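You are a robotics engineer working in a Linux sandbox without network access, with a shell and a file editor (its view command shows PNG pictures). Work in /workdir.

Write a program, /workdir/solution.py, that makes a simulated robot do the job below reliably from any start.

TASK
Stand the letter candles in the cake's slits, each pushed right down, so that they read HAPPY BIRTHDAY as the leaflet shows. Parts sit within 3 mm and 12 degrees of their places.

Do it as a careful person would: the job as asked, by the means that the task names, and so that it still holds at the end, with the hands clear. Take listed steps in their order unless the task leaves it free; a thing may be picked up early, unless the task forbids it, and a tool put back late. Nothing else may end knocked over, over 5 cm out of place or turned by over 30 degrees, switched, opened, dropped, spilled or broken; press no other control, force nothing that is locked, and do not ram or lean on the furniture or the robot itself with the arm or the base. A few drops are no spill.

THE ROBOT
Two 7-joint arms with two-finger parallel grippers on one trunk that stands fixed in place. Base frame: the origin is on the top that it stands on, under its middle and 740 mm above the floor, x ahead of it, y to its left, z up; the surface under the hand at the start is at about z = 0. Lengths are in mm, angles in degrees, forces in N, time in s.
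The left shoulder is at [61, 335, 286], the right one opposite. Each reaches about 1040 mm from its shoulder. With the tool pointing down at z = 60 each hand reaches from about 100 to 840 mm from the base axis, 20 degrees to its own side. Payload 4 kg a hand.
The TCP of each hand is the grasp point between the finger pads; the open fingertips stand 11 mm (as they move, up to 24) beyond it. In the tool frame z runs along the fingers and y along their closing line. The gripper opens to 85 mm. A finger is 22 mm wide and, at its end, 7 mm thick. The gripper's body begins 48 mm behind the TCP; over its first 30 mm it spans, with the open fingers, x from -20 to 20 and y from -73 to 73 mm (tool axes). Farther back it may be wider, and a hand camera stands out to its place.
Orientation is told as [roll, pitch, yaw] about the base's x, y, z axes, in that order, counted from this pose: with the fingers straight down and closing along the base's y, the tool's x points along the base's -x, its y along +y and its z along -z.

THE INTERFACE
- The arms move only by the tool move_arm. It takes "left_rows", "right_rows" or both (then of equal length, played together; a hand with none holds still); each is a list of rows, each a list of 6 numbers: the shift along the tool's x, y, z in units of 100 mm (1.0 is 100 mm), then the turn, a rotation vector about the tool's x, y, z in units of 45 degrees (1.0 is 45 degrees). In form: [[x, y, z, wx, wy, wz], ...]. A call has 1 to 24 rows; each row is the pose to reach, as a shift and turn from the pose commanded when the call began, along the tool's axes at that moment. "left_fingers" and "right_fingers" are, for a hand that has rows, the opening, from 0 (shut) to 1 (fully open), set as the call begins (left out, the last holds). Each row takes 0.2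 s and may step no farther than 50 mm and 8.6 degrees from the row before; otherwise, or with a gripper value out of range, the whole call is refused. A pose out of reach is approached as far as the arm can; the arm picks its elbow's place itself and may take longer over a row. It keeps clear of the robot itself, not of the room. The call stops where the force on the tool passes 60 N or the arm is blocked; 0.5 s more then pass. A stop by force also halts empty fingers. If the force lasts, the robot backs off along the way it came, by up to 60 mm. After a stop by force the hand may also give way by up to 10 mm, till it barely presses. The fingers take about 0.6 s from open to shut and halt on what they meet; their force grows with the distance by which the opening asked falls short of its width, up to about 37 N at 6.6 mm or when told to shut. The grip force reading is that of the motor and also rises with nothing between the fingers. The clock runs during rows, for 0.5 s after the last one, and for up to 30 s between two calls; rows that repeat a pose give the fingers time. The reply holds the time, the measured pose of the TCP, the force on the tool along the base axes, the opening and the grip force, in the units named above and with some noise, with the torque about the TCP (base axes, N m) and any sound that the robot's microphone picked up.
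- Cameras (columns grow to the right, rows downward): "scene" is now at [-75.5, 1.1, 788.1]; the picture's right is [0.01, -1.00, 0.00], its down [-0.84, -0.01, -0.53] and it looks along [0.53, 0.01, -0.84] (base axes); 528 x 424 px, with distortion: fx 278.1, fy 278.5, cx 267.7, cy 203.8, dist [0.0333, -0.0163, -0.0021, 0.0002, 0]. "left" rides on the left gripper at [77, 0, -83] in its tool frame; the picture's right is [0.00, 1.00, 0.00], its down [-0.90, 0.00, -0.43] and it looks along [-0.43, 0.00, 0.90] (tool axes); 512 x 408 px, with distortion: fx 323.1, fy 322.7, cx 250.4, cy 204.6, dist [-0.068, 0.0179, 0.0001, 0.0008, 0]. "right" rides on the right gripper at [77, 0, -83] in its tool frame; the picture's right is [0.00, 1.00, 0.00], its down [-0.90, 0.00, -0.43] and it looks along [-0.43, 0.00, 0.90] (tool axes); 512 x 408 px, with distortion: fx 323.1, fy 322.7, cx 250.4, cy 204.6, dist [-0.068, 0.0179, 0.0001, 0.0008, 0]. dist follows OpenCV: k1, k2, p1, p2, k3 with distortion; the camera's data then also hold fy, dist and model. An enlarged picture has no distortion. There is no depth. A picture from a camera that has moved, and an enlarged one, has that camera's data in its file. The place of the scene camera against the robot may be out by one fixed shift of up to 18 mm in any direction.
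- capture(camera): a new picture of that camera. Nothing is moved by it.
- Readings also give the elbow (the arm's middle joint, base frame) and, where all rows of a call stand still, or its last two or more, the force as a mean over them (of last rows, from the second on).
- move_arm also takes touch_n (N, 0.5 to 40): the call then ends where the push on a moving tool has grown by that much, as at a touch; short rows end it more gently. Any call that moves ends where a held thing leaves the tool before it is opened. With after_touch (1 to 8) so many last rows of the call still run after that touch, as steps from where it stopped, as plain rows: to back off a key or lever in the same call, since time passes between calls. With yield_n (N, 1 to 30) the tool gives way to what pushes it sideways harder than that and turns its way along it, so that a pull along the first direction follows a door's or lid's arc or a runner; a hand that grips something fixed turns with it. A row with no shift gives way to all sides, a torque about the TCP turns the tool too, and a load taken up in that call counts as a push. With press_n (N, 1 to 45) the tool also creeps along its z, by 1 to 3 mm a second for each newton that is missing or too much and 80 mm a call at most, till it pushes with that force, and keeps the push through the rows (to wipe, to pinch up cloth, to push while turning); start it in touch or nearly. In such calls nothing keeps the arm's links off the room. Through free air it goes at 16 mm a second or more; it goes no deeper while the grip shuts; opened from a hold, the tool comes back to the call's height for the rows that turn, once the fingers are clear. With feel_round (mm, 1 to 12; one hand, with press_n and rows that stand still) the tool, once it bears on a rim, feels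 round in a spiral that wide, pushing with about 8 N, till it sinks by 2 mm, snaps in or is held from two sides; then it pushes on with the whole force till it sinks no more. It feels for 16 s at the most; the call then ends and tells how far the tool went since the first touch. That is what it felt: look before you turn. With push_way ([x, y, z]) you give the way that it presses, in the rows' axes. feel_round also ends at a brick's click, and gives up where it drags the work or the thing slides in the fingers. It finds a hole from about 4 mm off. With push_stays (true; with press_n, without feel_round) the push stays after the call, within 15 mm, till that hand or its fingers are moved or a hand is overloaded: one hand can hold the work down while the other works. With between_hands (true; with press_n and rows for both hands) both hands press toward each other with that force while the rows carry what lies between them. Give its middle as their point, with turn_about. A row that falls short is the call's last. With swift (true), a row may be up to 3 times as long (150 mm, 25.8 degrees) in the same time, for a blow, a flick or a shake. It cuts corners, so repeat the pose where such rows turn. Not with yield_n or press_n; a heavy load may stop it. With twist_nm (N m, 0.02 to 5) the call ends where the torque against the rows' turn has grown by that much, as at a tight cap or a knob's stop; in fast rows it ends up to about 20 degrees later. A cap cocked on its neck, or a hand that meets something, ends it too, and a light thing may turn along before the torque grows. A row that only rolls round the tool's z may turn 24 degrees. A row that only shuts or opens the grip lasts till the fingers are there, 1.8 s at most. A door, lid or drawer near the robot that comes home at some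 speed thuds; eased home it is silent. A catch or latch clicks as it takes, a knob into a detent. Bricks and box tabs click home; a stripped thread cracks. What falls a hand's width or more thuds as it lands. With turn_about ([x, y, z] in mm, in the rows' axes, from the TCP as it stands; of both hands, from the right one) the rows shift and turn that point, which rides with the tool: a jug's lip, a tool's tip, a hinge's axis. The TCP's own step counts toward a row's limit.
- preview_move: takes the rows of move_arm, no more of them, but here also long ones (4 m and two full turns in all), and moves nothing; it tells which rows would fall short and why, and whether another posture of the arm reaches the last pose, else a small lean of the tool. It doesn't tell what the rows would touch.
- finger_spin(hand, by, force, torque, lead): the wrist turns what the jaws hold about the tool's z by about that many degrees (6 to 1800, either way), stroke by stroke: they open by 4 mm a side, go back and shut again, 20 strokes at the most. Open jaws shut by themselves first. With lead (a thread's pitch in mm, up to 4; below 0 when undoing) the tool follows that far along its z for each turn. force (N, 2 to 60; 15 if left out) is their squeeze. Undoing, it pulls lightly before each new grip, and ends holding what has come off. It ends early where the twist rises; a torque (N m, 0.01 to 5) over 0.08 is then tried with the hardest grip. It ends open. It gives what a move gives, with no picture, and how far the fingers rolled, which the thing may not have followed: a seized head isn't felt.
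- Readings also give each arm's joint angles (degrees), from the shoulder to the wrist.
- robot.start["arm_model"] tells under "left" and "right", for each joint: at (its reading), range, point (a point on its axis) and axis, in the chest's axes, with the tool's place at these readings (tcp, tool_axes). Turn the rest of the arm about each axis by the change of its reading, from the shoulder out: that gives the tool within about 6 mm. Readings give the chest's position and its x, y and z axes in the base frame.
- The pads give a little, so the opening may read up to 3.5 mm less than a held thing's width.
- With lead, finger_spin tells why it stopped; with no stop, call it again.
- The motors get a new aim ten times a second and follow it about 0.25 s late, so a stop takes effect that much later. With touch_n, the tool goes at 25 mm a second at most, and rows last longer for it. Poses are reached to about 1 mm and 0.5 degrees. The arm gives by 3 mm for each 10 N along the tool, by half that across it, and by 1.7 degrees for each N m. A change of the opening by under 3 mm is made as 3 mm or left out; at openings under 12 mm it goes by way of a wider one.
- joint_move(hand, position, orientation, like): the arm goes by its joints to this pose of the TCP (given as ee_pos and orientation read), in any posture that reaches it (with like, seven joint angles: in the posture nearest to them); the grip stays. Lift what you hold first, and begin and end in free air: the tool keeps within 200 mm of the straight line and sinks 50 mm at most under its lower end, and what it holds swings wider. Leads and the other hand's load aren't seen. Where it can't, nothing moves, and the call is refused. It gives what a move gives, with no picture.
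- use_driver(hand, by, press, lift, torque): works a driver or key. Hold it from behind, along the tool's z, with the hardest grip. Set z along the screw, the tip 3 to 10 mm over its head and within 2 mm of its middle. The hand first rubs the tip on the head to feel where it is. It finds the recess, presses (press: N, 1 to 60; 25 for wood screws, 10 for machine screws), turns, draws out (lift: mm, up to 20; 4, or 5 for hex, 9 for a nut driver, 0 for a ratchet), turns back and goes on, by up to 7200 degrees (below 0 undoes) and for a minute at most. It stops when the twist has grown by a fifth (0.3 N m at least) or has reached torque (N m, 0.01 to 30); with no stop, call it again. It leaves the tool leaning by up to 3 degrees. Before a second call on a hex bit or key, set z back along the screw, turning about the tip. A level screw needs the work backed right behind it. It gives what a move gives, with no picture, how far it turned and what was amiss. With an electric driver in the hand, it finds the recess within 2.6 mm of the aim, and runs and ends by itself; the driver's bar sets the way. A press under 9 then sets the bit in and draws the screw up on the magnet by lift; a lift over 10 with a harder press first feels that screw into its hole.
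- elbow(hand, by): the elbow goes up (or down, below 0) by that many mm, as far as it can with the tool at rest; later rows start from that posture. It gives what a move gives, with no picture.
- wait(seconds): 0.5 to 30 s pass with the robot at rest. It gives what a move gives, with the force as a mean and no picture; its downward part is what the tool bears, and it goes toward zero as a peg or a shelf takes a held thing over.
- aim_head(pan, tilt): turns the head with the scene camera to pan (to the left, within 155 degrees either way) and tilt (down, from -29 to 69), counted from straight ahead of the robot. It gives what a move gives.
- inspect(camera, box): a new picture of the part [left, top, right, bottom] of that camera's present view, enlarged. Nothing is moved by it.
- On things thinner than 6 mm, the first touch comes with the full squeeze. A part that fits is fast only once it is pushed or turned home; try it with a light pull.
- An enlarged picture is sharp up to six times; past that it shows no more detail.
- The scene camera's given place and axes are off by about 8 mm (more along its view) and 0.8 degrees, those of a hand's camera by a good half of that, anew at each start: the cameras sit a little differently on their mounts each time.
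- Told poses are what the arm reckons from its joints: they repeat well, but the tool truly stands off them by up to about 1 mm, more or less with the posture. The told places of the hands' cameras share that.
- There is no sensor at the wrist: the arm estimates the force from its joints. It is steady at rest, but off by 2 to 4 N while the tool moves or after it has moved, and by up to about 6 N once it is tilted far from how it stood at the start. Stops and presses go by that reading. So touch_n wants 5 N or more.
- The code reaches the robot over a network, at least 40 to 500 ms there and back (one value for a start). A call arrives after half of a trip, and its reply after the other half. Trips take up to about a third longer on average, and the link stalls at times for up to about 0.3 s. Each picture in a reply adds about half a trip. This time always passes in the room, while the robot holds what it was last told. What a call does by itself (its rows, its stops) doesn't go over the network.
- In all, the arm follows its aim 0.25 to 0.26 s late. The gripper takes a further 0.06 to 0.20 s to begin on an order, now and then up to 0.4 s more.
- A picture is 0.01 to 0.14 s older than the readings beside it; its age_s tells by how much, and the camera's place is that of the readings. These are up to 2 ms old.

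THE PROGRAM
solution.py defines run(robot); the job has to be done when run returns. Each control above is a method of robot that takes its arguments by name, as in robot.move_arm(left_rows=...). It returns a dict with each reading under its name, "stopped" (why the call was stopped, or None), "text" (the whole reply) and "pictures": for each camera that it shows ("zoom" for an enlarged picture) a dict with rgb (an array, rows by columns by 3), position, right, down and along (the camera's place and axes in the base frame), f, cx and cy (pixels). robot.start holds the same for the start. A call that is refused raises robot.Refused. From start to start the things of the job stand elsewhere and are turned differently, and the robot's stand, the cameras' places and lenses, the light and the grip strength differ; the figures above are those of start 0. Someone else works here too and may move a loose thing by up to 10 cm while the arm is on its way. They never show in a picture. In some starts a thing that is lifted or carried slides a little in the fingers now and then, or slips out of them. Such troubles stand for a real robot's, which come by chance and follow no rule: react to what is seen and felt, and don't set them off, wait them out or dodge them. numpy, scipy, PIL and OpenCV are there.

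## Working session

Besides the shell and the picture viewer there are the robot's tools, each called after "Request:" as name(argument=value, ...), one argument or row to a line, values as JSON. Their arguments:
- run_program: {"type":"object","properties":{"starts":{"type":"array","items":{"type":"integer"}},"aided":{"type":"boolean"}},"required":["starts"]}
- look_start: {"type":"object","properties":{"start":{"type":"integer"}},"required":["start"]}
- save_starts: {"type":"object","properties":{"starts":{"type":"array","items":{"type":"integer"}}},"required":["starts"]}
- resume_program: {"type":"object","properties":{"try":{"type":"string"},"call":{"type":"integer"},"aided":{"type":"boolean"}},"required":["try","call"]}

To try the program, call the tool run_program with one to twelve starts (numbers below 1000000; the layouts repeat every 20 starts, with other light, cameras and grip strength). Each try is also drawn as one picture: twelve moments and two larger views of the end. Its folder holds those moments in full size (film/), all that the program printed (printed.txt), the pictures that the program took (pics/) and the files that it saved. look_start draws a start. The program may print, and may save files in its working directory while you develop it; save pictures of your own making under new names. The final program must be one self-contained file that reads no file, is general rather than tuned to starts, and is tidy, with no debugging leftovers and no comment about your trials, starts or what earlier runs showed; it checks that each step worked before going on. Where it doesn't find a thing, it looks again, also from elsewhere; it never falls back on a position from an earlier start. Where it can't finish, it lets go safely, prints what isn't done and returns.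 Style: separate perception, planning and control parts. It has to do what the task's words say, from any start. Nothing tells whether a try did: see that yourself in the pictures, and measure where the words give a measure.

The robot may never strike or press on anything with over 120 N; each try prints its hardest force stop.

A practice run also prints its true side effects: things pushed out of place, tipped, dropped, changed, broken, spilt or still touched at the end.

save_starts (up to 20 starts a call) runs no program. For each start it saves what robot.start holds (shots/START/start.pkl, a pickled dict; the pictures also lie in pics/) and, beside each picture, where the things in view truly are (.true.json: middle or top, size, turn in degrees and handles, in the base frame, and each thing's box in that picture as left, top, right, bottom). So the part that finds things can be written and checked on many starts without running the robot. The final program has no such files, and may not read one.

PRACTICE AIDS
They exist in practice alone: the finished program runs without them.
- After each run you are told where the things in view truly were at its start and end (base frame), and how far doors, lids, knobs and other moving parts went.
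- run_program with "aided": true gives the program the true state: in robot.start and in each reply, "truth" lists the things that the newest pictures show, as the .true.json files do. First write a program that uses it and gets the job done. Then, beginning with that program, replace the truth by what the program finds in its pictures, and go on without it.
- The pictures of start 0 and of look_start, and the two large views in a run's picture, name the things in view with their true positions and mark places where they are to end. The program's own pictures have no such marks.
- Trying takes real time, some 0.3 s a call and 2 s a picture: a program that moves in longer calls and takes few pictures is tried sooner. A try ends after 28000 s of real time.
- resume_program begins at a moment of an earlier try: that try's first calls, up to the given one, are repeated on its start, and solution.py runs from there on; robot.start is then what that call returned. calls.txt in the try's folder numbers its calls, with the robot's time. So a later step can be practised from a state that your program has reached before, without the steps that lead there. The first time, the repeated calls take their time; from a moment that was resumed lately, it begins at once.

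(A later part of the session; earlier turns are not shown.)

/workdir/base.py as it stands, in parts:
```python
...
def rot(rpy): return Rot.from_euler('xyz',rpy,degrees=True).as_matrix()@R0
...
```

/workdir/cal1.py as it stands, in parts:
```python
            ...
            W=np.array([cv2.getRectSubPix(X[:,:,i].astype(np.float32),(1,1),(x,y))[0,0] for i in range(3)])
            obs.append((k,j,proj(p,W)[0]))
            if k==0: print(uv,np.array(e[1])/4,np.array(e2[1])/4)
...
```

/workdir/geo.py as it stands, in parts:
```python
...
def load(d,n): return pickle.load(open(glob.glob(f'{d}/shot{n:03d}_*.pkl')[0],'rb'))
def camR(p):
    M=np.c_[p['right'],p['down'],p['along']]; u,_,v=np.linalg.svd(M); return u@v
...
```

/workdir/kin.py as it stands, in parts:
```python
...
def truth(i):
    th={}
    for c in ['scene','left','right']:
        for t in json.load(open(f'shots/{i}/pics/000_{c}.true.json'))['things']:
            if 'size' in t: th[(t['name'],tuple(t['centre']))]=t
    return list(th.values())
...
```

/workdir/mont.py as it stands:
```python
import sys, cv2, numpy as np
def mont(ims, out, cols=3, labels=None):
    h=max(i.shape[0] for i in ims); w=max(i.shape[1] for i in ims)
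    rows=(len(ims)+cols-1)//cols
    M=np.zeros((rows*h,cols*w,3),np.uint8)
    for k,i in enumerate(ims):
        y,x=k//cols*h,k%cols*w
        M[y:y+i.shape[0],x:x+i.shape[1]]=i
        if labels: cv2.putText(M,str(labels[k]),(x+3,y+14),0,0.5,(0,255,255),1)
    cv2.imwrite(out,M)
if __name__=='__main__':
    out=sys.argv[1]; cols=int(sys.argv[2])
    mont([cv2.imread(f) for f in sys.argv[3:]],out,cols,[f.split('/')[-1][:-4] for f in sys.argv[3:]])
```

View /workdir/my/a.png

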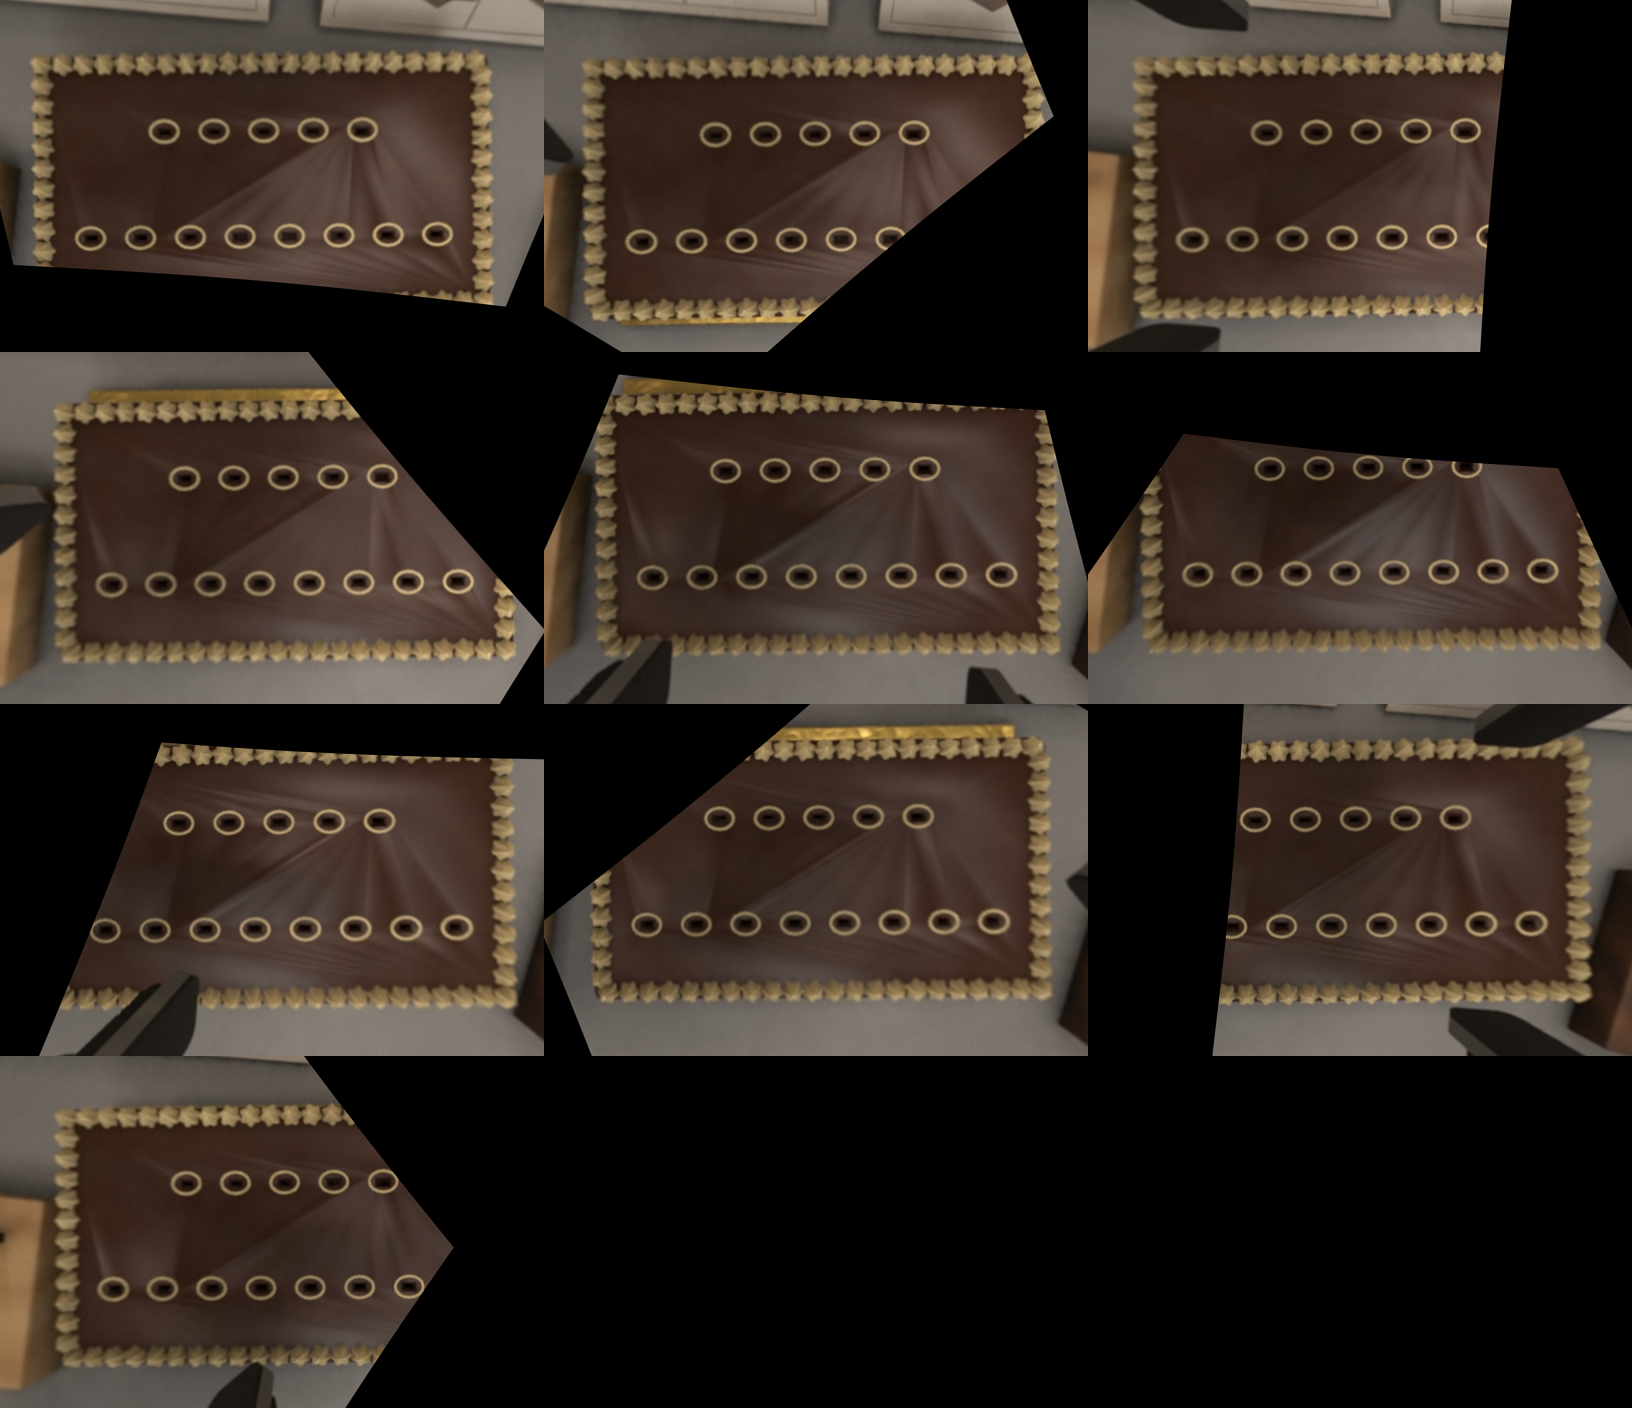

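```bash
cd /workdir; sed -i 's/obs.append((k,j,proj(p,W)\[0\]))/if np.linalg.norm(nom[j]-uv)<25: obs.append((k,j,proj(p,W)[0]))/; s/if k==0: print.*//' cal1.py; python3 cal1.py; python3 -c "
from geo import *
p=load('runs/005_start0',3); R=rot(p['read']['left_orientation']); print(R.T@(p['position']-p['read']['left_ee_pos']), R.T@camR(p))
for i in range(0,20,3):
  s=pickle.load(open(f'shots/{i}/start.pkl','rb'))
  for h in ('left','right'):
    p=s['pictures'][h]; R=rot(s[h+'_orientation']); print(i,h,(R.T@(p['position']-s[h+'_ee_pos'])).round(1),(R.T@p['along']).round(3),p['f'],p['fy'],p['cx'],p['cy'],p['dist'])
"
```

```text
105 [-5.43 -2.54  6.12 -0.05 -0.72  0.25 62.23] 0.18734723961991728
0 [-0.18  0.22] [0.07 0.05]
1 [ 0.05 -0.31] [0.12 0.08]
2 [ 0.1  -0.01] [0.05 0.05]
3 [-0.04  0.34] [0.05 0.02]
4 [-0.12 -0.2 ] [0.07 0.05]
5 [0.17 0.18] [0.11 0.04]
6 [-0.08  0.09] [0.07 0.14]
7 [ 0.21 -0.34] [0.04 0.06]
8 [-0.02 -0.  ] [0.05 0.07]
9 [0.01 0.04] [0.05 0.08]
-84.8142531530121
[[ -59.46  -29.35    0.75   30.85   60.89 -104.7   -74.6   -44.47  -14.36   15.71   45.81   75.89  105.98]
 [  31.9    31.88   31.88   31.86   31.84  -32.33  -32.25  -32.25  -32.3   -32.3   -32.33  -32.35  -32.33]]
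[ 77.25734543  -0.12155809 -82.13530179] [[-1.26395191e-03 -9.02610879e-01 -4.30455577e-01]
 [ 9.99999147e-01 -9.99716178e-04 -8.40031252e-04]
 [ 3.27887942e-04 -4.30456272e-01  9.02611373e-01]]
0 left [ 76.8  -0.4 -82. ] [-0.43  -0.001  0.903] 323.1 322.7 250.4 204.6 [-0.068   0.0179  0.0001  0.0008  0.    ]
0 right [ 77.    0.4 -82. ] [-0.43  -0.     0.903] 323.1 322.7 250.4 204.6 [-0.068   0.0179  0.0001  0.0008  0.    ]
3 left [ 76.5  -0.4 -82. ] [-0.431  0.     0.902] 323.1 322.7 250.4 204.6 [-0.068   0.0179  0.0001  0.0008  0.    ]
3 right [ 77.2   0.2 -82.3] [-0.431 -0.     0.903] 323.1 322.7 250.4 204.6 [-0.068   0.0179  0.0001  0.0008  0.    ]
6 left [ 77.4  -0.7 -82.2] [-0.431 -0.001  0.902] 323.1 322.7 250.4 204.6 [-0.068   0.0179  0.0001  0.0008  0.    ]
6 right [ 76.7   0.2 -82. ] [-0.43  -0.002  0.903] 323.1 322.7 250.4 204.6 [-0.068   0.0179  0.0001  0.0008  0.    ]
9 left [ 76.6  -0.2 -82.3] [-0.43  -0.001  0.903] 323.1 322.7 250.4 204.6 [-0.068   0.0179  0.0001  0.0008  0.    ]
9 right [ 77.2   0.  -82.4] [-0.43  -0.001  0.903] 323.1 322.7 250.4 204.6 [-0.068   0.0179  0.0001  0.0008  0.    ]
12 left [ 77.    0.4 -82.1] [-0.43  -0.     0.903] 323.1 322.7 250.4 204.6 [-0.068   0.0179  0.0001  0.0008  0.    ]
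12 right [ 76.9  -0.4 -81.8] [-0.43  -0.     0.903] 323.1 322.7 250.4 204.6 [-0.068   0.0179  0.0001  0.0008  0.    ]
15 left [ 77.1  -0.3 -82.3] [-0.429 -0.     0.903] 323.1 322.7 250.4 204.6 [-0.068   0.0179  0.0001  0.0008  0.    ]
15 right [ 76.6   0.2 -82. ] [-0.429 -0.001  0.903] 323.1 322.7 250.4 204.6 [-0.068   0.0179  0.0001  0.0008  0.    ]
18 left [ 76.9   0.7 -82. ] [-0.43   0.     0.903] 323.1 322.7 250.4 204.6 [-0.068   0.0179  0.0001  0.0008  0.    ]
18 right [ 76.5  -0.5 -82. ] [-0.43   0.     0.903] 323.1 322.7 250.4 204.6 [-0.068   0.0179  0.0001  0.0008  0.    ]
```

```bash
mkdir -p /workdir/src; cd /workdir/src; cat > a_geom.py <<'EOF'
import itertools
from dataclasses import dataclass

import cv2
import numpy as np
from scipy.optimize import least_squares, minimize
from scipy.spatial.transform import Rotation

UP = np.array([0.0, 0.0, 1.0])
TOOL_DOWN = np.diag([-1.0, 1.0, -1.0])
SIDE = {"left": 1, "right": -1}
OTHER = {"left": "right", "right": "left"}
CAKE_TOP = 62.0
BLOCK_TOP = 28.0
SPIKE = 20.0
WORDS = "HAPPYBIRTHDAY"
SLITS = np.array([[30.0 * (i - 2), 32.0] for i in range(5)] + [[30.0 * (i - 3.5), -32.0] for i in range(8)])


def frame(position=(0, 0, 0), rotation=None):
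    pose = np.eye(4)
    pose[:3, 3] = position
    if rotation is not None:
        pose[:3, :3] = rotation
    return pose


def turn(axis, degrees):
    c, s = np.cos(np.radians(degrees)), np.sin(np.radians(degrees))
    i, j = {"x": (1, 2), "y": (2, 0), "z": (0, 1)}[axis]
    rotation = np.eye(3)
    rotation[i, i] = rotation[j, j] = c
    rotation[i, j], rotation[j, i] = -s, s
    return rotation


def upright(x, y, z, yaw):
    return frame((x, y, z), turn("z", yaw))


def twist(values):
    return frame(values[:3], Rotation.from_rotvec(values[3:6], degrees=True).as_matrix())


def untwist(pose):
    return np.r_[pose[:3, 3], Rotation.from_matrix(pose[:3, :3]).as_rotvec(degrees=True)]


def inverse(pose):
    return frame(-pose[:3, :3].T @ pose[:3, 3], pose[:3, :3].T)


def apply(pose, points):
    return np.asarray(points, float) @ pose[:3, :3].T + pose[:3, 3]


def raised(pose, by):
    return frame(pose[:3, 3] + by * UP, pose[:3, :3])


def gap(a, b):
    step = untwist(inverse(a) @ b)
    return np.linalg.norm(step[:3]), np.linalg.norm(step[3:])


def yaw_of(pose):
    return np.degrees(np.arctan2(pose[1, 0], pose[0, 0]))


def wrap(degrees):
    return (degrees + 180) % 360 - 180
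EOF
cat > c_plan.py <<'EOF'


UPPER_ARM, FOREARM, WRIST_TO_TCP = 420.8, 314.4, 309.5
TRAVEL_Z = 185.0


def shoulder(hand):
    return np.array([60.0, 330.0 * SIDE[hand], 286.0])


def wrist(tool):
    return tool[:3, 3] - WRIST_TO_TCP * tool[:3, 2]


def zyz_angles(rotation):
    a = np.degrees(np.arctan2(rotation[1, 2], rotation[0, 2]))
    b = np.degrees(np.arccos(np.clip(rotation[2, 2], -1, 1)))
    c = np.degrees(np.arctan2(rotation[2, 1], -rotation[2, 0]))
    return np.array([a, b, c]), np.array([wrap(a + 180), -b, wrap(c + 180)])


def joint_angles(hand, tool):
    line = wrist(tool) - shoulder(hand)
    reach = np.clip(np.linalg.norm(line), 150, UPPER_ARM + FOREARM - 0.01)
    bend = np.degrees(np.arccos((reach ** 2 - UPPER_ARM ** 2 - FOREARM ** 2) / (2 * UPPER_ARM * FOREARM)))
    lift = np.degrees(np.arccos((reach ** 2 + UPPER_ARM ** 2 - FOREARM ** 2) / (2 * UPPER_ARM * reach)))
    heading = np.degrees(np.arctan2(line[1], line[0]))
    pitch = np.degrees(np.arctan2(np.hypot(*line[:2]), line[2])) - lift
    rest = (turn("z", heading) @ turn("y", pitch + bend)).T @ tool[:3, :3] @ turn("z", 180)
    last = min(zyz_angles(rest), key=lambda angles: abs(angles[0]))
    return np.r_[heading, pitch, 0, bend, last] * np.array([-1, 0, 1, 0, 1, 0, 1]) * SIDE[hand] + np.r_[heading, pitch, 0, bend, last] * np.array([0, 1, 0, 1, 0, 1, 0])


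def strain(hand, tool):
    q = joint_angles(hand, tool)
    clearance = min(np.linalg.norm(p - shoulder(OTHER[hand])) for p in (wrist(tool), apply(tool, (0, 0, -200))))
    spare = np.array([(145 - q[3]) / 12, (q[3] - 15) / 30, (117 - abs(q[5])) / 20, (175 - abs(q[6])) / 40,
                      (clearance - 130) / 100])
    return 10 * np.sum(np.clip(1 - spare, 0, None) ** 2) + 100 * np.sum(spare < 0.2)


def face_grip(side, lean):
    rotation = np.diag([side, -side, -1.0]) @ turn("y", -lean)
    pad_end = np.array([0, 0, 8.0 + 8 * abs(np.sin(np.radians(lean)))])
    centre = pad_end - 11 * rotation[:, 2]
    centre[0] = 0
    return frame(centre - 13 * rotation[:, 2], rotation)


def choose_grip(candles, seat, active):
    options = []
    for (k, candle), hand, side, lean in itertools.product(enumerate(candles), SIDE, (1, -1), range(-35, 16, 5)):
        grip = face_grip(side, lean)
        poses = [raised(pose @ grip, up) for pose in (candle, seat) for up in (0, 90)]
        cost = sum(strain(hand, pose) for pose in poses) + (lean / 15) ** 2 + 0.5 * (side < 0) + 2 * (hand != active)
        cost += np.linalg.norm(wrist(poses[0]) - shoulder(hand)) / 150
        options.append((cost, k, hand, side, lean))
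    return min(options)


def heading_and_lean(hand, tool, last_joint):
    z = -tool[:3, 2]
    axis = np.cross(UP, z)
    lean = axis / max(np.linalg.norm(axis), 1e-9) * np.arccos(np.clip(z[2], -1, 1))
    yaw = yaw_of(Rotation.from_rotvec(-lean).as_matrix() @ tool[:3, :3] @ TOOL_DOWN)
    line = wrist(tool) - shoulder(hand)
    expected = np.degrees(np.arctan2(line[1], line[0])) + SIDE[hand] * (180 - last_joint)
    return np.r_[tool[:3, 3], lean, expected + wrap(yaw - expected)]


def travel_path(hand, start, joints, goal):
    a = heading_and_lean(hand, start, joints[6])
    b = heading_and_lean(hand, goal, joint_angles(hand, goal)[6])
    path = []
    count = int(max(np.linalg.norm(b[:3] - a[:3]) / 44, (abs(b[6] - a[6]) + np.degrees(np.linalg.norm(b[3:6] - a[3:6]))) / 8)) + 1
    for t in np.arange(1, count + 1) / count:
        v = a + t * (b - a)
        pose = frame(v[:3], Rotation.from_rotvec(v[3:6]).as_matrix() @ turn("z", v[6]) @ TOOL_DOWN)
        while t < 1 and joint_angles(hand, pose)[3] > 138:
            pose = raised(pose, 5)
        path.append(pose)
    return path


def park_pose(hand):
    return frame((190, 610 * SIDE[hand], 300), turn("z", 180 * SIDE[hand]) @ TOOL_DOWN)
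EOF
cat > d_ctl.py <<'EOF'


class Arm:
    def __init__(self, body, hand):
        self.body, self.hand = body, hand
        self.aim = self.pose

    def reading(self, name):
        return self.body.state[f"{self.hand}_{name}"]

    @property
    def pose(self):
        rotation = Rotation.from_euler("xyz", self.reading("orientation"), degrees=True).as_matrix()
        return frame(self.reading("ee_pos"), rotation @ TOOL_DOWN)

    def follow(self, waypoints, opening=None, step=48.0, **options):
        poses, last = [], self.aim
        for waypoint in waypoints:
            move = untwist(inverse(last) @ waypoint)
            count = int(max(np.linalg.norm(move[:3]) / step, np.linalg.norm(move[3:]) / 8.4)) + 1
            poses += [last @ twist(move * k / count) for k in range(1, count + 1)]
            last = waypoint
        if opening is not None:
            options[f"{self.hand}_fingers"] = opening / 85
        for first in range(0, len(poses), 24):
            part = poses[first:first + 24]
            rows = [(untwist(inverse(self.aim) @ pose) / [100, 100, 100, 45, 45, 45]).tolist() for pose in part]
            stopped = self.body.call("move_arm", **{f"{self.hand}_rows": rows}, **options)["stopped"]
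            shift, angle = gap(self.pose, part[-1])
            if stopped or shift > 3 or angle > 2:
                self.aim = self.pose
                return False
            self.aim = part[-1] @ twist(0.3 * untwist(inverse(part[-1]) @ self.pose))
        return True

    def set_posture(self, goal):
        angles = Rotation.from_matrix(goal[:3, :3] @ TOOL_DOWN).as_euler("xyz", degrees=True)
        try:
            self.body.call("joint_move", hand=self.hand, position=goal[:3, 3].tolist(), orientation=angles.tolist(),
                           like=joint_angles(self.hand, goal).tolist())
        except self.body.robot.Refused as e:
            print("refused", e)
        self.aim = self.pose
        return gap(self.pose, goal)[0] < 3

    def travel(self, goal, opening=None):
        start = raised(self.aim, max(0.0, TRAVEL_Z - self.aim[2, 3]))
        above = raised(goal, max(0.0, TRAVEL_Z - goal[2, 3]))
        path = [start] + travel_path(self.hand, start, self.reading("joint angles"), above)
        arrived = self.follow(path, opening)
        drift = np.abs(np.array(self.reading("joint angles")) - joint_angles(self.hand, above))
        elbow_off = abs(self.body.swivel(self.hand))
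        print("   travel", self.hand, arrived, np.round(drift), round(elbow_off))
        if not arrived or elbow_off > 25:
            if not self.set_posture(above):
                return False
        return self.follow([goal]) if above[2, 3] > goal[2, 3] else True


class Body:
    def __init__(self, robot):
        self.robot, self.state = robot, robot.start
        self.arms = {hand: Arm(self, hand) for hand in SIDE}

    def call(self, name, **arguments):
        reply = getattr(self.robot, name)(**arguments)
        if "left_ee_pos" in reply:
            self.state = reply
        return reply

    def swivel(self, hand):
        line = wrist(self.arms[hand].pose) - shoulder(hand)
        elbow = np.array(self.state[f"{hand}_elbow"]) - shoulder(hand)
        across = np.cross(line, UP)
        across /= np.linalg.norm(across)
        upward = np.cross(across, line) / np.linalg.norm(line)
        return np.degrees(np.arctan2(elbow @ across, elbow @ upward))
EOF
cat > e_aid.py <<'EOF'

import pickle, time
COL = dict(red="H", orange="A", yellow="P", green="Y", blue="B", purple="I", pink="R", teal="T", white="D")
class Dbg(Body):
    n = 0; calls = 0; truth = None; held = None
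    def call(self, name, **a):
        r = super().call(name, **a); self.calls += 1
        if r.get("truth"): self.truth = r["truth"]
        if "left_ee_pos" in r:
            h = a.get("hand") or ("left" if "left_rows" in a else "right")
            s = f"{self.calls} {name} {h} t={r['time']} {r[h+'_ee_pos']} {r[h+'_orientation']} J{np.round(r[h+'_joint angles']).astype(int).tolist()} F{r[h+'_contact_force']} g={r[h+'_finger_gap']},{r[h+'_finger_force']} {r['stopped'] or ''}"
            extra = [l for l in r['text'].split('\n') if not l.startswith(('left', 'right', 'chest', 'head', 'time'))]
            if self.held is not None and self.truth:
                T = self.arms[h].pose
                c = [t for t in self.truth if t['name'].startswith(self.held)]
                if c:
                    t = min(c, key=lambda t: np.linalg.norm(t['centre'] - T[:3, 3]))
                    s += f" | inhand {np.round(apply(inverse(T), t['centre']), 1)} yaw {t['yaw']} tilt {t['tilt']} c {t['centre']}"
            print(s, *extra)
        return r
    def shot(self, cam, tag, box=None):
        rep = self.call("capture", camera=cam) if box is None else self.call("inspect", camera=cam, box=box)
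        p = dict(list(rep['pictures'].values())[0]); p.update(tag=tag, cam=cam, box=box, truth=rep.get('truth'))
        p['read'] = {k: v for k, v in self.state.items() if k not in ('pictures', 'text', 'truth')}
        self.n += 1
        pickle.dump(p, open(f'shot{self.n:03d}_{tag}.pkl', 'wb'))
        return p

def run(robot):
    b = Dbg(robot)
    for h in SIDE:
        arm = b.arms[h]
        arm.follow([frame((min(arm.aim[0, 3], 380), arm.aim[1, 3], max(arm.aim[2, 3], 330)), arm.aim[:3, :3])])
        arm.travel(park_pose(h))
    b.shot("scene", "scene")
    def things():
        return b.truth
    def cake():
        t = [t for t in things() if t['name'] == 'birthday cake'][0]
        return upright(*t['centre'][:2], CAKE_TOP, t['yaw'])
    def candles(letter):
        return [(t['name'], upright(*t['centre'][:2], t['centre'][2] - 6, t['yaw'])) for t in things() if 'letter' in t['name'] and COL[t['name'].split()[0]] == letter and t['centre'][2] == 34 and t['tilt'] < 8]
    active = None
    for k, letter in enumerate(WORDS):
        print("==", k, letter, [(t['name'][:9], t['centre'], t['yaw']) for t in things() if 'letter' not in t['name'] and 'size' in t])
        cs = candles(letter)
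        if not cs: print("no candle"); continue
        seat = cake() @ frame((*SLITS[k], 0))
        cost, i, hand, side, lean = choose_grip([c[1] for c in cs], seat, active)
        print("plan", round(cost, 1), hand, side, lean, cs[i][1][:3, 3])
        if active not in (None, hand): b.arms[active].travel(park_pose(active))
        active = hand; arm = b.arms[hand]; grip = face_grip(side, lean)
        if not arm.travel(raised(cs[i][1] @ grip, 55), 26): print("NOT REACHED"); continue
        name, c = min(candles(letter), key=lambda c: gap(c[1], cs[i][1])[0])
        if gap(c, cs[i][1])[0] > 2: print("MOVED", c[:3, 3]); arm.travel(raised(c @ grip, 55))
        arm.follow([raised(c @ grip, 35), c @ grip])
        b.held = name
        arm.follow([arm.aim], 0)
        held = inverse(c) @ arm.pose; held[1, 3] = 0
        held = frame(held[:3, 3], grip[:3, :3])
        arm.follow([raised(arm.aim, 24)], step=12)
        seat = cake() @ frame((*SLITS[k], 0))
        arm.travel(raised(seat @ held, 45))
        if arm.reading("finger_gap") < 4: print("LOST"); b.held = None; arm.follow([raised(arm.aim, 60)], 26); continue
        seat = cake() @ frame((*SLITS[k], 0))
        arm.follow([raised(seat @ held, 23)])
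        for up in ((16, 10, 4, 1, 0, -1) if k < 3 else (-0.5,)):
            arm.follow([raised(seat @ held, up)], step=5, touch_n=7)
        arm.follow([arm.aim], 20)
        arm.follow([raised(arm.aim, 40)])
        b.held = None
        print("   seat", np.round(seat[:3, 3], 1), round(yaw_of(seat)))
    b.arms[active].travel(park_pose(active))
    b.shot("scene", "end", [180, 130, 350, 266])
EOF
cat a_geom.py c_plan.py d_ctl.py e_aid.py > ../solution.py; cd ..; python3 -c "
from solution import *
import kin
COL = dict(red='H', orange='A', yellow='P', green='Y', blue='B', purple='I', pink='R', teal='T', white='D')
for s in range(20):
    th=kin.truth(s); t=[t for t in th if t['name']=='birthday cake'][0]; cake=upright(*t['centre'][:2],62,t['yaw'])
    cs=[(COL[t['name'].split()[0]],upright(*t['centre'][:2],28,t['yaw'])) for t in th if 'letter' in t['name']]
    act=None;out=[]
    for k,l in enumerate(WORDS):
        c=[i for i in range(len(cs)) if cs[i][0]==l]
        if not c: continue
        cost,i,act,side,lean=choose_grip([cs[i][1] for i in c],cake@frame((*SLITS[k],0)),act)
        p=cs.pop(c[i])[1]
        out.append('%s:%s%s%+d%+d(%d)'%(l,act[0],'*' if p[1,3]*SIDE[act]<0 else '',side,lean,cost))
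    print(s,' '.join(out))
"
```

```text
0 H:l+1+0(4) A:l+1+15(3) P:l+1+0(2) P:r+1+0(4) Y:r-1+15(3) B:r*-1-5(4) I:r+1+0(2) R:l+1+0(4) T:l*+1-5(4) H:l-1+15(5) D:r+1+0(4) A:r+1+0(2) Y:l+1+0(4)
1 H:l+1+0(4) A:r+1+0(4) P:r+1+0(2) P:l+1+0(4) Y:l+1+0(2) B:l-1+15(5) I:r+1+0(4) R:l+1+0(4) T:l*+1+0(3) H:l-1+15(3) D:r+1+0(4) A:r*-1-5(4) Y:r-1+15(5)
2 H:l+1+0(4) A:l+1+10(2) P:l+1+0(2) P:r+1+0(4) Y:r*-1-5(4) B:r*-1-5(4) I:r-1+0(2) R:l+1+0(4) T:l*+1-10(4) H:l+1+15(6) D:r+1+5(4) A:r+1+0(2) Y:r+1+10(7)
3 H:l-1+15(7) A:l*+1-10(6) P:l*+1+0(3) P:r*+1+15(12) Y:l*+1-25(16) B:r*+1+15(27) R:r*+1+15(8) T:l*+1-20(10) H:l+1-30(126) D:l*+1-5(4) A:r*+1+15(21)
4 H:l+1+0(4) A:l+1+10(3) P:l+1+0(2) P:r+1+0(4) Y:r-1+15(3) B:r*-1-5(4) I:r+1+5(2) R:l+1+0(4) T:l*+1-5(4) H:l-1+15(5) D:r+1+0(4) A:r+1+0(2) Y:l+1+0(4)
5 H:l-1+15(7) A:r+1+15(8) P:r-1+15(5) P:r*-1-10(8) Y:r*-1+5(5) B:r*-1-20(15) I:l*+1+0(13) R:r*-1-5(6) T:l*+1-15(17) H:r*-1-10(20) D:l*+1+5(7) A:r*-1-25(14) Y:l*+1-5(20)
6 H:l+1+0(4) A:r+1+5(4) P:r+1+5(2) P:l+1+0(4) Y:l+1+0(2) B:l-1+15(5) I:r-1+0(4) R:l+1+0(4) T:l*+1-5(4) H:l+1-10(3) D:r+1+5(4) A:r*-1-5(4) Y:l*+1-5(6)
7 H:l+1-10(4) A:r+1+15(5) P:r-1+10(3) P:l+1+10(4) Y:l+1+0(2) B:r*-1-15(7) I:r+1+15(5) R:l+1+5(4) T:l*+1-10(4) H:r*-1-10(9) D:r-1+15(3) A:r*-1-10(4) Y:l*+1-15(7)
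8 H:r*-1-5(6) A:r+1+15(3) P:r*-1-5(4) P:l*+1-10(7) Y:l+1+5(2) B:r*-1-20(7) I:r+1+15(5) R:r*-1-5(4) T:l*+1-25(18) H:r*-1-10(15) D:l*+1-10(7) A:l+1+15(7) Y:l*+1-35(20)
9 H:l+1+10(5) A:r+1+5(4) P:r+1+0(2) P:l+1+10(4) Y:l+1+0(2) B:r*-1-10(7) I:r+1+5(2) R:l+1+5(4) T:l*+1-5(4) H:r*-1-15(8) D:r+1-5(2) A:r*-1-5(4) Y:l*+1-10(6)
10 H:r*-1-5(6) A:r+1+15(3) P:r*-1-5(4) P:l*+1-5(6) Y:l+1+5(2) B:r*-1-15(8) I:r+1+15(7) R:r*-1-5(4) T:l*+1-25(11) H:r*-1-5(20) D:l*+1-15(7) A:l+1+15(9) Y:l*+1-35(12)
11 H:l+1+0(4) A:l+1+5(2) P:l+1+0(2) P:r+1+10(4) Y:r+1+15(6) B:r*-1-5(4) I:r+1+5(2) R:r*-1-5(4) T:l*+1-15(10) H:l+1+15(6) D:r+1+5(4) A:r+1-5(2)
12 H:l+1-5(4) A:r-1+0(4) P:r+1+15(4) P:l+1+5(4) Y:l+1+0(2) B:r*-1-10(7) I:r-1-5(2) R:l+1+5(4) T:l*+1-25(8) H:r*-1-10(8) D:r+1+15(3) A:r*-1-5(4) Y:l*+1-5(10)
13 H:r*-1-20(8) A:l*+1-10(7) P:l*+1-5(3) P:r*-1-10(7) Y:r*-1-5(4) B:r*-1-35(11) I:l*+1-5(7) R:l+1+15(5) T:l*+1-20(5) H:r*-1-20(18) D:l*+1-10(6) A:r*-1-15(11) Y:l*+1-30(10)
14 H:l+1+0(4) A:l+1+5(2) P:l+1+0(2) P:r+1+0(4) Y:r*+1+10(3) B:l+1+15(5) I:r+1+5(4) R:l+1+0(4) T:l*+1-5(4) H:l+1+15(5) D:r+1+0(4) A:r+1+0(2) Y:l*+1-15(7)
15 H:r*-1-15(7) A:r*-1-20(6) P:r*-1-5(5) P:l*+1-10(6) Y:l+1+10(2) B:r*-1-30(10) I:l*+1-10(8) R:l+1+15(3) T:l*+1-20(10) H:r*-1-15(18) D:l*+1-15(7) A:l*+1-15(7) Y:l*+1-35(12)
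16 H:l+1+0(4) A:l+1+15(4) P:l+1+0(2) P:l*+1-5(4) Y:l+1+0(2) B:l+1+15(6) I:r-1+0(4) R:l+1+0(4) T:l*+1-5(3) H:l-1+15(7) D:r+1+0(4) A:r+1+0(2) Y:r+1+15(5)
17 H:l+1+5(4) A:r+1+0(4) P:r+1+0(2) P:l+1+0(4) Y:l+1+0(2) B:l-1+15(3) I:r+1+0(4) R:l-1+0(4) T:l*+1+5(5) H:l-1+5(2) D:r+1+0(4) A:r*-1-5(5) Y:r-1+15(6)
18 H:l+1+0(4) A:l+1+0(2) P:l+1+0(2) P:r+1+0(4) Y:r*-1+5(4) B:r*-1-5(4) I:r+1+5(2) R:r*+1+10(4) H:r*-1-5(4) D:r+1+0(2) A:r+1+0(2)
19 H:l+1+15(6) A:l+1+15(3) P:l+1+10(3) P:l*+1-10(5) Y:l+1+0(2) B:r*-1-15(6) I:r+1+15(4) R:r*-1-5(3) T:l*+1-35(14) H:r*-1+0(14) D:l*+1-15(8) A:l*+1-30(9) Y:l*+1-35(18)
```

Request:
run_program(
  starts=[0,15],
  aided=true,
)

```text
start 0: the program ran to its end; ended at 308 s after 178 calls; force stops 0; side effects: none; picture: runs/006_start0/film.png
truly, at the start (base frame, mm): birthday cake middle [407.0, -11.0, 34.0], turned -85.0 degrees; red letter candle middle [387.0, 341.0, 34.0], turned -92.0 degrees; yellow letter candle middle [386.0, 297.0, 34.0], turned -92.0 degrees; pink letter candle middle [384.0, 253.0, 34.0], turned -92.0 degrees; green letter candle middle [383.0, 209.0, 34.0], turned -92.0 degrees; red letter candle middle [307.0, 343.0, 34.0], turned -92.0 degrees; blue letter candle middle [306.0, 299.0, 34.0], turned -92.0 degrees; orange letter candle middle [304.0, 256.0, 34.0], turned -92.0 degrees; yellow letter candle middle [393.0, -268.0, 34.0], turned -102.0 degrees; white letter candle middle [384.0, -312.0, 34.0], turned -102.0 degrees; purple letter candle middle [375.0, -355.0, 34.0], turned -102.0 degrees; orange letter candle middle [366.0, -398.0, 34.0], turned -102.0 degrees; teal letter candle middle [315.0, -252.0, 34.0], turned -102.0 degrees; green letter candle middle [306.0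, -295.0, 34.0], turned -102.0 degrees; candle leaflet middle [637.0, 207.0, 133.0], turned -90.0 degrees; beech candle block middle [345.0, 276.0, 14.0], turned -92.0 degrees
truly, at the end (base frame, mm): birthday cake middle [407.0, -11.0, 34.0], turned -85.0 degrees; red letter candle middle [434.0, 51.0, 70.0], turned -85.0 degrees; yellow letter candle middle [439.0, -8.0, 70.0], turned -85.0 degrees; pink letter candle middle [371.0, 31.0, 70.0], turned -85.0 degrees; green letter candle middle [384.0, -118.0, 70.0], turned -85.0 degrees; red letter candle middle [377.0, -29.0, 70.0], turned -85.0 degrees; blue letter candle middle [366.0, 91.0, 70.0], turned -85.0 degrees; orange letter candle middle [436.0, 22.0, 70.0], turned -85.0 degrees; yellow letter candle middle [442.0, -38.0, 70.0], turned -85.0 degrees; white letter candle middle [380.0, -58.0, 70.0], turned -85.0 degrees; purple letter candle middle [369.0, 61.0, 70.0], turned -85.0 degrees; orange letter candle middle [382.0, -88.0, 70.0], turned -85.0 degrees; teal letter candle middle [374.0, 1.0, 70.0], turned -85.0 degrees; green letter candle middle [444.0, -68.0, 70.0], turned -85.0 degrees; red tea towel middle [367.0, 496.0, 23.0], its own corners [[250.0, 566.0, 35.0], [275.0, 414.0, 53.0], [469.0, 424.0, 39.0], [486.0, 561.0, 16.0]], 21% lying open; blue washing tub middle [368.0, 492.0, 33.0], turned -90.0 degrees
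41.] 48
164 joint_move right t=281.4 [190.3, -609.9, 299.6] [0.1, -0.1, 179.9] J[-55, 1, 10, 107, 0, 72, 65] F[0.4, -0.2, 2.3] g=20.0,0.1 
165 move_arm left t=285.6 [383.9, 210.2, 187.6] [-0.4, 0.3, 88.1] J[-1, 16, -26, 115, 8, 51, 63] F[-0.1, 0.7, -0.5] g=26.0,0.1 
   travel left False [22.  1. 26.  1.  8.  0.  9.] 9
166 joint_move left t=287.6 [383.0, 209.7, 185.0] [0.1, -0.2, 88.0] J[19, 14, -2, 115, 1, 51, 71] F[-0.7, 1.2, -0.6] g=26.0,0.0 
167 move_arm left t=288.6 [382.8, 209.2, 114.7] [0.2, 0.2, 88.0] J[18, 22, -3, 121, 1, 37, 71] F[1.6, 1.0, 0.4] g=26.0,0.1 
168 move_arm left t=290.4 [383.9, 207.5, 60.3] [0.0, 0.3, 88.0] J[18, 30, -2, 124, 2, 26, 70] F[-0.4, 0.4, 0.0] g=26.0,0.1 
169 move_arm left t=291.6 [383.9, 207.5, 60.2] [0.1, 0.3, 88.0] J[18, 30, -2, 124, 2, 26, 70] F[-0.5, 0.6, -0.1] g=8.1,37.3  | inhand [-1.6 -0.1 26.2] yaw -92.0 tilt 0 c [384.0, 209.0, 34.0]
170 move_arm left t=292.8 [383.6, 208.1, 84.4] [0.0, 0.3, 88.1] J[20, 26, -1, 123, 0, 31, 72] F[0.9, -0.2, -0.5] g=8.1,36.8  | inhand [-2.1 -0.3 26.4] yaw -92.0 tilt 0 c [384.0, 210.0, 58.0]
171 move_arm left t=295.6 [382.9, -120.8, 184.1] [-0.1, 0.0, 94.7] J[52, 39, -4, 74, 2, 68, 29] F[0.2, 0.2, -0.3] g=8.1,36.7  | inhand [-1.8 -0.2 26.1] yaw -85.0 tilt 0 c [383.0, -119.0, 158.0]
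   travel left True [2. 0. 4. 0. 2. 0. 1.] 4
172 move_arm left t=296.6 [383.9, -120.2, 139.0] [-0.2, -0.1, 95.1] J[52, 42, -4, 77, 3, 61, 28] F[0.5, -0.4, -1.0] g=8.1,37.3  | inhand [-2.1 -0.2 26. ] yaw -85.0 tilt 0 c [384.0, -118.0, 113.0]
173 move_arm left t=297.4 [384.6, -119.6, 118.2] [-0.2, -0.1, 95.1] J[52, 43, -4, 79, 3, 58, 28] F[1.3, -0.8, 0.6] g=8.1,36.5  | inhand [-1.5 -0.4 26.2] yaw -85.0 tilt 0 c [385.0, -118.0, 92.0]
174 move_arm left t=299.8 [384.4, -120.0, 93.8] [-0.3, 0.0, 95.1] J[52, 45, -4, 80, 3, 55, 28] F[0.7, -1.4, 2.3] g=8.1,37.1  | inhand [-2.   0.4 25.8] yaw -85.0 tilt 0 c [384.0, -118.0, 68.0]
175 move_arm left t=301.6 [384.2, -119.9, 93.5] [-0.3, 0.0, 95.1] J[52, 45, -4, 80, 3, 55, 28] F[-0.3, 0.2, -0.7] g=20.4,0.0  | inhand [-1.9  0.2 23.5] yaw -85.0 tilt 0 c [384.0, -118.0, 70.0]
176 move_arm left t=302.4 [384.5, -119.7, 133.6] [-0.3, 0.2, 95.2] J[52, 42, -4, 78, 3, 60, 28] F[1.9, 0.5, -1.3] g=20.4,0.1  | inhand [-2.   0.7 63.6] yaw -85.0 tilt 0 c [384.0, -118.0, 70.0]
   seat [ 384.3 -118.4   62. ] -85
177 move_arm left t=307.9 [192.2, 609.5, 299.9] [-0.1, 0.0, 179.7] J[7, -1, 73, 108, 1, 72, 66] F[0.8, -0.1, -0.1] g=20.4,0.1 
   travel left True [72.  2. 73.  2.  1.  0.  1.] 0

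start 15: the program ran to its end; ended at 287 s after 175 calls; force stops 0; side effects: none; picture: runs/006_start15/film.png
truly, at the start (base frame, mm): birthday cake middle [262.0, -21.0, 34.0], turned -91.0 degrees; red letter candle middle [283.0, 360.0, 34.0], turned -84.0 degrees; yellow letter candle middle [287.0, 316.0, 34.0], turned -84.0 degrees; pink letter candle middle [292.0, 272.0, 34.0], turned -84.0 degrees; green letter candle middle [296.0, 229.0, 34.0], turned -84.0 degrees; red letter candle middle [203.0, 352.0, 34.0], turned -84.0 degrees; blue letter candle middle [208.0, 308.0, 34.0], turned -84.0 degrees; orange letter candle middle [212.0, 264.0, 34.0], turned -84.0 degrees; yellow letter candle middle [251.0, -260.0, 34.0], turned -86.0 degrees; white letter candle middle [254.0, -304.0, 34.0], turned -86.0 degrees; purple letter candle middle [257.0, -348.0, 34.0], turned -86.0 degrees; orange letter candle middle [260.0, -391.0, 34.0], turned -86.0 degrees; teal letter candle middle [171.0, -266.0, 34.0], turned -86.0 degrees; green letter candle middle [174.0, -310.0, 34.0], turned -86.0 degrees; icing leaflet middle [537.0, -253.0, 133.0], turned -90.0 degrees; candle leaflet middle [517.0, 267.0, 133.0], turned -93.0 degrees
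truly, at the end (base frame, mm): birthday cake middle [260.0, -21.0, 34.0], turned -91.0 degrees; red letter candle middle [293.0, 38.0, 70.0], turned -91.0 degrees; yellow letter candle middle [292.0, -21.0, 70.0], turned -91.0 degrees; pink letter candle middle [229.0, 24.0, 70.0], turned -91.0 degrees; green letter candle middle [291.0, -82.0, 70.0], turned -91.0 degrees; red letter candle middle [227.0, -36.0, 70.0], turned -91.0 degrees; blue letter candle middle [229.0, 84.0, 70.0], turned -91.0 degrees; orange letter candle middle [292.0, 8.0, 70.0], turned -91.0 degrees; yellow letter candle middle [292.0, -51.0, 70.0], turned -91.0 degrees; white letter candle middle [227.0, -66.0, 70.0], turned -91.0 degrees; purple letter candle middle [257.0, -347.0, 34.0], turned -86.0 degrees; orange letter candle middle [227.0, -95.0, 70.0], turned -91.0 degrees; teal letter candle middle [228.0, -6.0, 70.0], turned -91.0 degrees; green letter candle middle [226.0, -125.0, 70.0], turned -91.0 degrees; teal t-shirt middle [329.0, -655.0, 35.0], its own corners (two of the hem, then the upper outer ends) [[410.0, -659.0, 2.0], [334.0, -678.0, 1.0], [313.0, -557.0, 1.0], [390.0, -728.0, 3.0]], the middle of its top edge [237.0, -602.0, 2.0], 17% lying open; red tea towel middle [267.0, 496.0, 23.0], its own corners [[150.0, 566.0, 35.0], [175.0, 414.0, 53.0], [369.0, 424.0, 39.0], [386.0, 561.0, 16.0]], 21% lying open
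[-14.   -0.3  63. ] yaw -91.0 tilt 0 c [227.0, -95.0, 70.0]
   seat [226.7 -95.4  62. ] -91
== 12 Y [('birthday ', [260.0, -21.0, 34.0], -91.0), ('walnut ca', [216.0, -328.0, 14.0], -86.0)]
plan 12.8 left 1 -35 [ 174. -309.   28.]
152 move_arm left t=270.6 [172.7, -302.1, 184.0] [0.2, 34.7, 94.1] J[73, 33, -6, 97, -7, 16, 15] F[0.7, 1.2, 2.7] g=26.4,0.0 
   travel left True [ 4.  0.  6.  0. 11.  0. 10.] 5
153 move_arm left t=271.6 [174.1, -301.4, 115.3] [0.2, 35.0, 94.1] J[72, 40, -8, 101, -7, 5, 16] F[1.3, -0.7, 2.4] g=26.4,0.1 
154 move_arm left t=272.6 [174.0, -301.3, 60.3] [0.2, 35.0, 94.1] J[71, 46, -9, 102, -6, -3, 16] F[0.7, -0.2, 0.9] g=26.4,0.0 
155 move_arm left t=273.7 [174.1, -300.9, 59.7] [0.2, 34.9, 94.1] J[71, 46, -9, 102, -6, -3, 16] F[0.5, -0.9, 1.4] g=8.0,43.0  | inhand [-8.  -0.4 25.7] yaw -86.0 tilt 1 c [175.0, -309.0, 34.0]
156 move_arm left t=274.9 [173.0, -301.4, 83.6] [0.2, 34.9, 94.1] J[72, 43, -8, 102, -6, 1, 16] F[-0.1, 0.0, 1.4] g=8.0,42.8  | inhand [-8.4 -0.5 25.4] yaw -86.0 tilt 1 c [174.0, -309.0, 58.0]
157 move_arm left t=277.1 [225.7, -117.4, 185.6] [-0.2, 35.0, 88.9] J[24, 24, -43, 124, -6, 8, 37] F[1.9, -1.9, 2.6] g=8.0,43.2  | inhand [-8.5 -0.4 25.3] yaw -91.0 tilt 0 c [226.0, -125.0, 160.0]
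   travel left True [34.  6. 43.  1. 62. 12. 59.] 18
158 move_arm left t=277.9 [225.6, -116.8, 138.6] [-0.1, 35.0, 88.9] J[29, 30, -38, 127, -4, -2, 37] F[0.8, -2.1, -0.8] g=8.0,42.7  | inhand [-8.  -0.5 25.7] yaw -91.0 tilt 0 c [226.0, -125.0, 113.0]
159 move_arm left t=278.7 [225.9, -117.2, 116.3] [-0.1, 34.9, 89.0] J[31, 33, -36, 128, -4, -6, 38] F[0.0, -2.4, 1.4] g=8.0,42.8  | inhand [-8.1 -0.2 25.2] yaw -91.0 tilt 0 c [226.0, -125.0, 91.0]
160 move_arm left t=280.3 [226.5, -117.4, 95.5] [-0.2, 35.0, 88.9] J[31, 37, -36, 129, -10, -11, 46] F[0.9, -2.6, 5.1] g=8.0,43.1  | inhand [-8.4  0.4 25.3] yaw -91.0 tilt 0 c [226.0, -125.0, 70.0]
161 move_arm left t=281.5 [226.9, -117.5, 92.9] [-0.2, 35.0, 88.9] J[31, 38, -36, 129, -10, -11, 46] F[0.8, -1.4, 1.4] g=20.4,0.1  | inhand [-7.   0.8 23.1] yaw -91.0 tilt 0 c [226.0, -125.0, 70.0]
162 move_arm left t=282.3 [227.1, -117.2, 132.9] [-0.3, 35.0, 88.9] J[29, 31, -38, 127, -11, -3, 44] F[-1.4, 0.6, 0.2] g=20.4,0.0  | inhand [-29.7   1.2  56. ] yaw -91.0 tilt 0 c [226.0, -125.0, 70.0]
   seat [ 226.2 -125.4   62. ] -91
163 move_arm left t=287.1 [190.3, 610.9, 299.1] [0.0, -0.1, -180.0] J[-57, 1, 8, 107, 0, 72, 66] F[1.6, -1.0, 1.9] g=20.4,0.0 
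   travel left True [8. 0. 8. 0. 0. 0. 1.] 1
```

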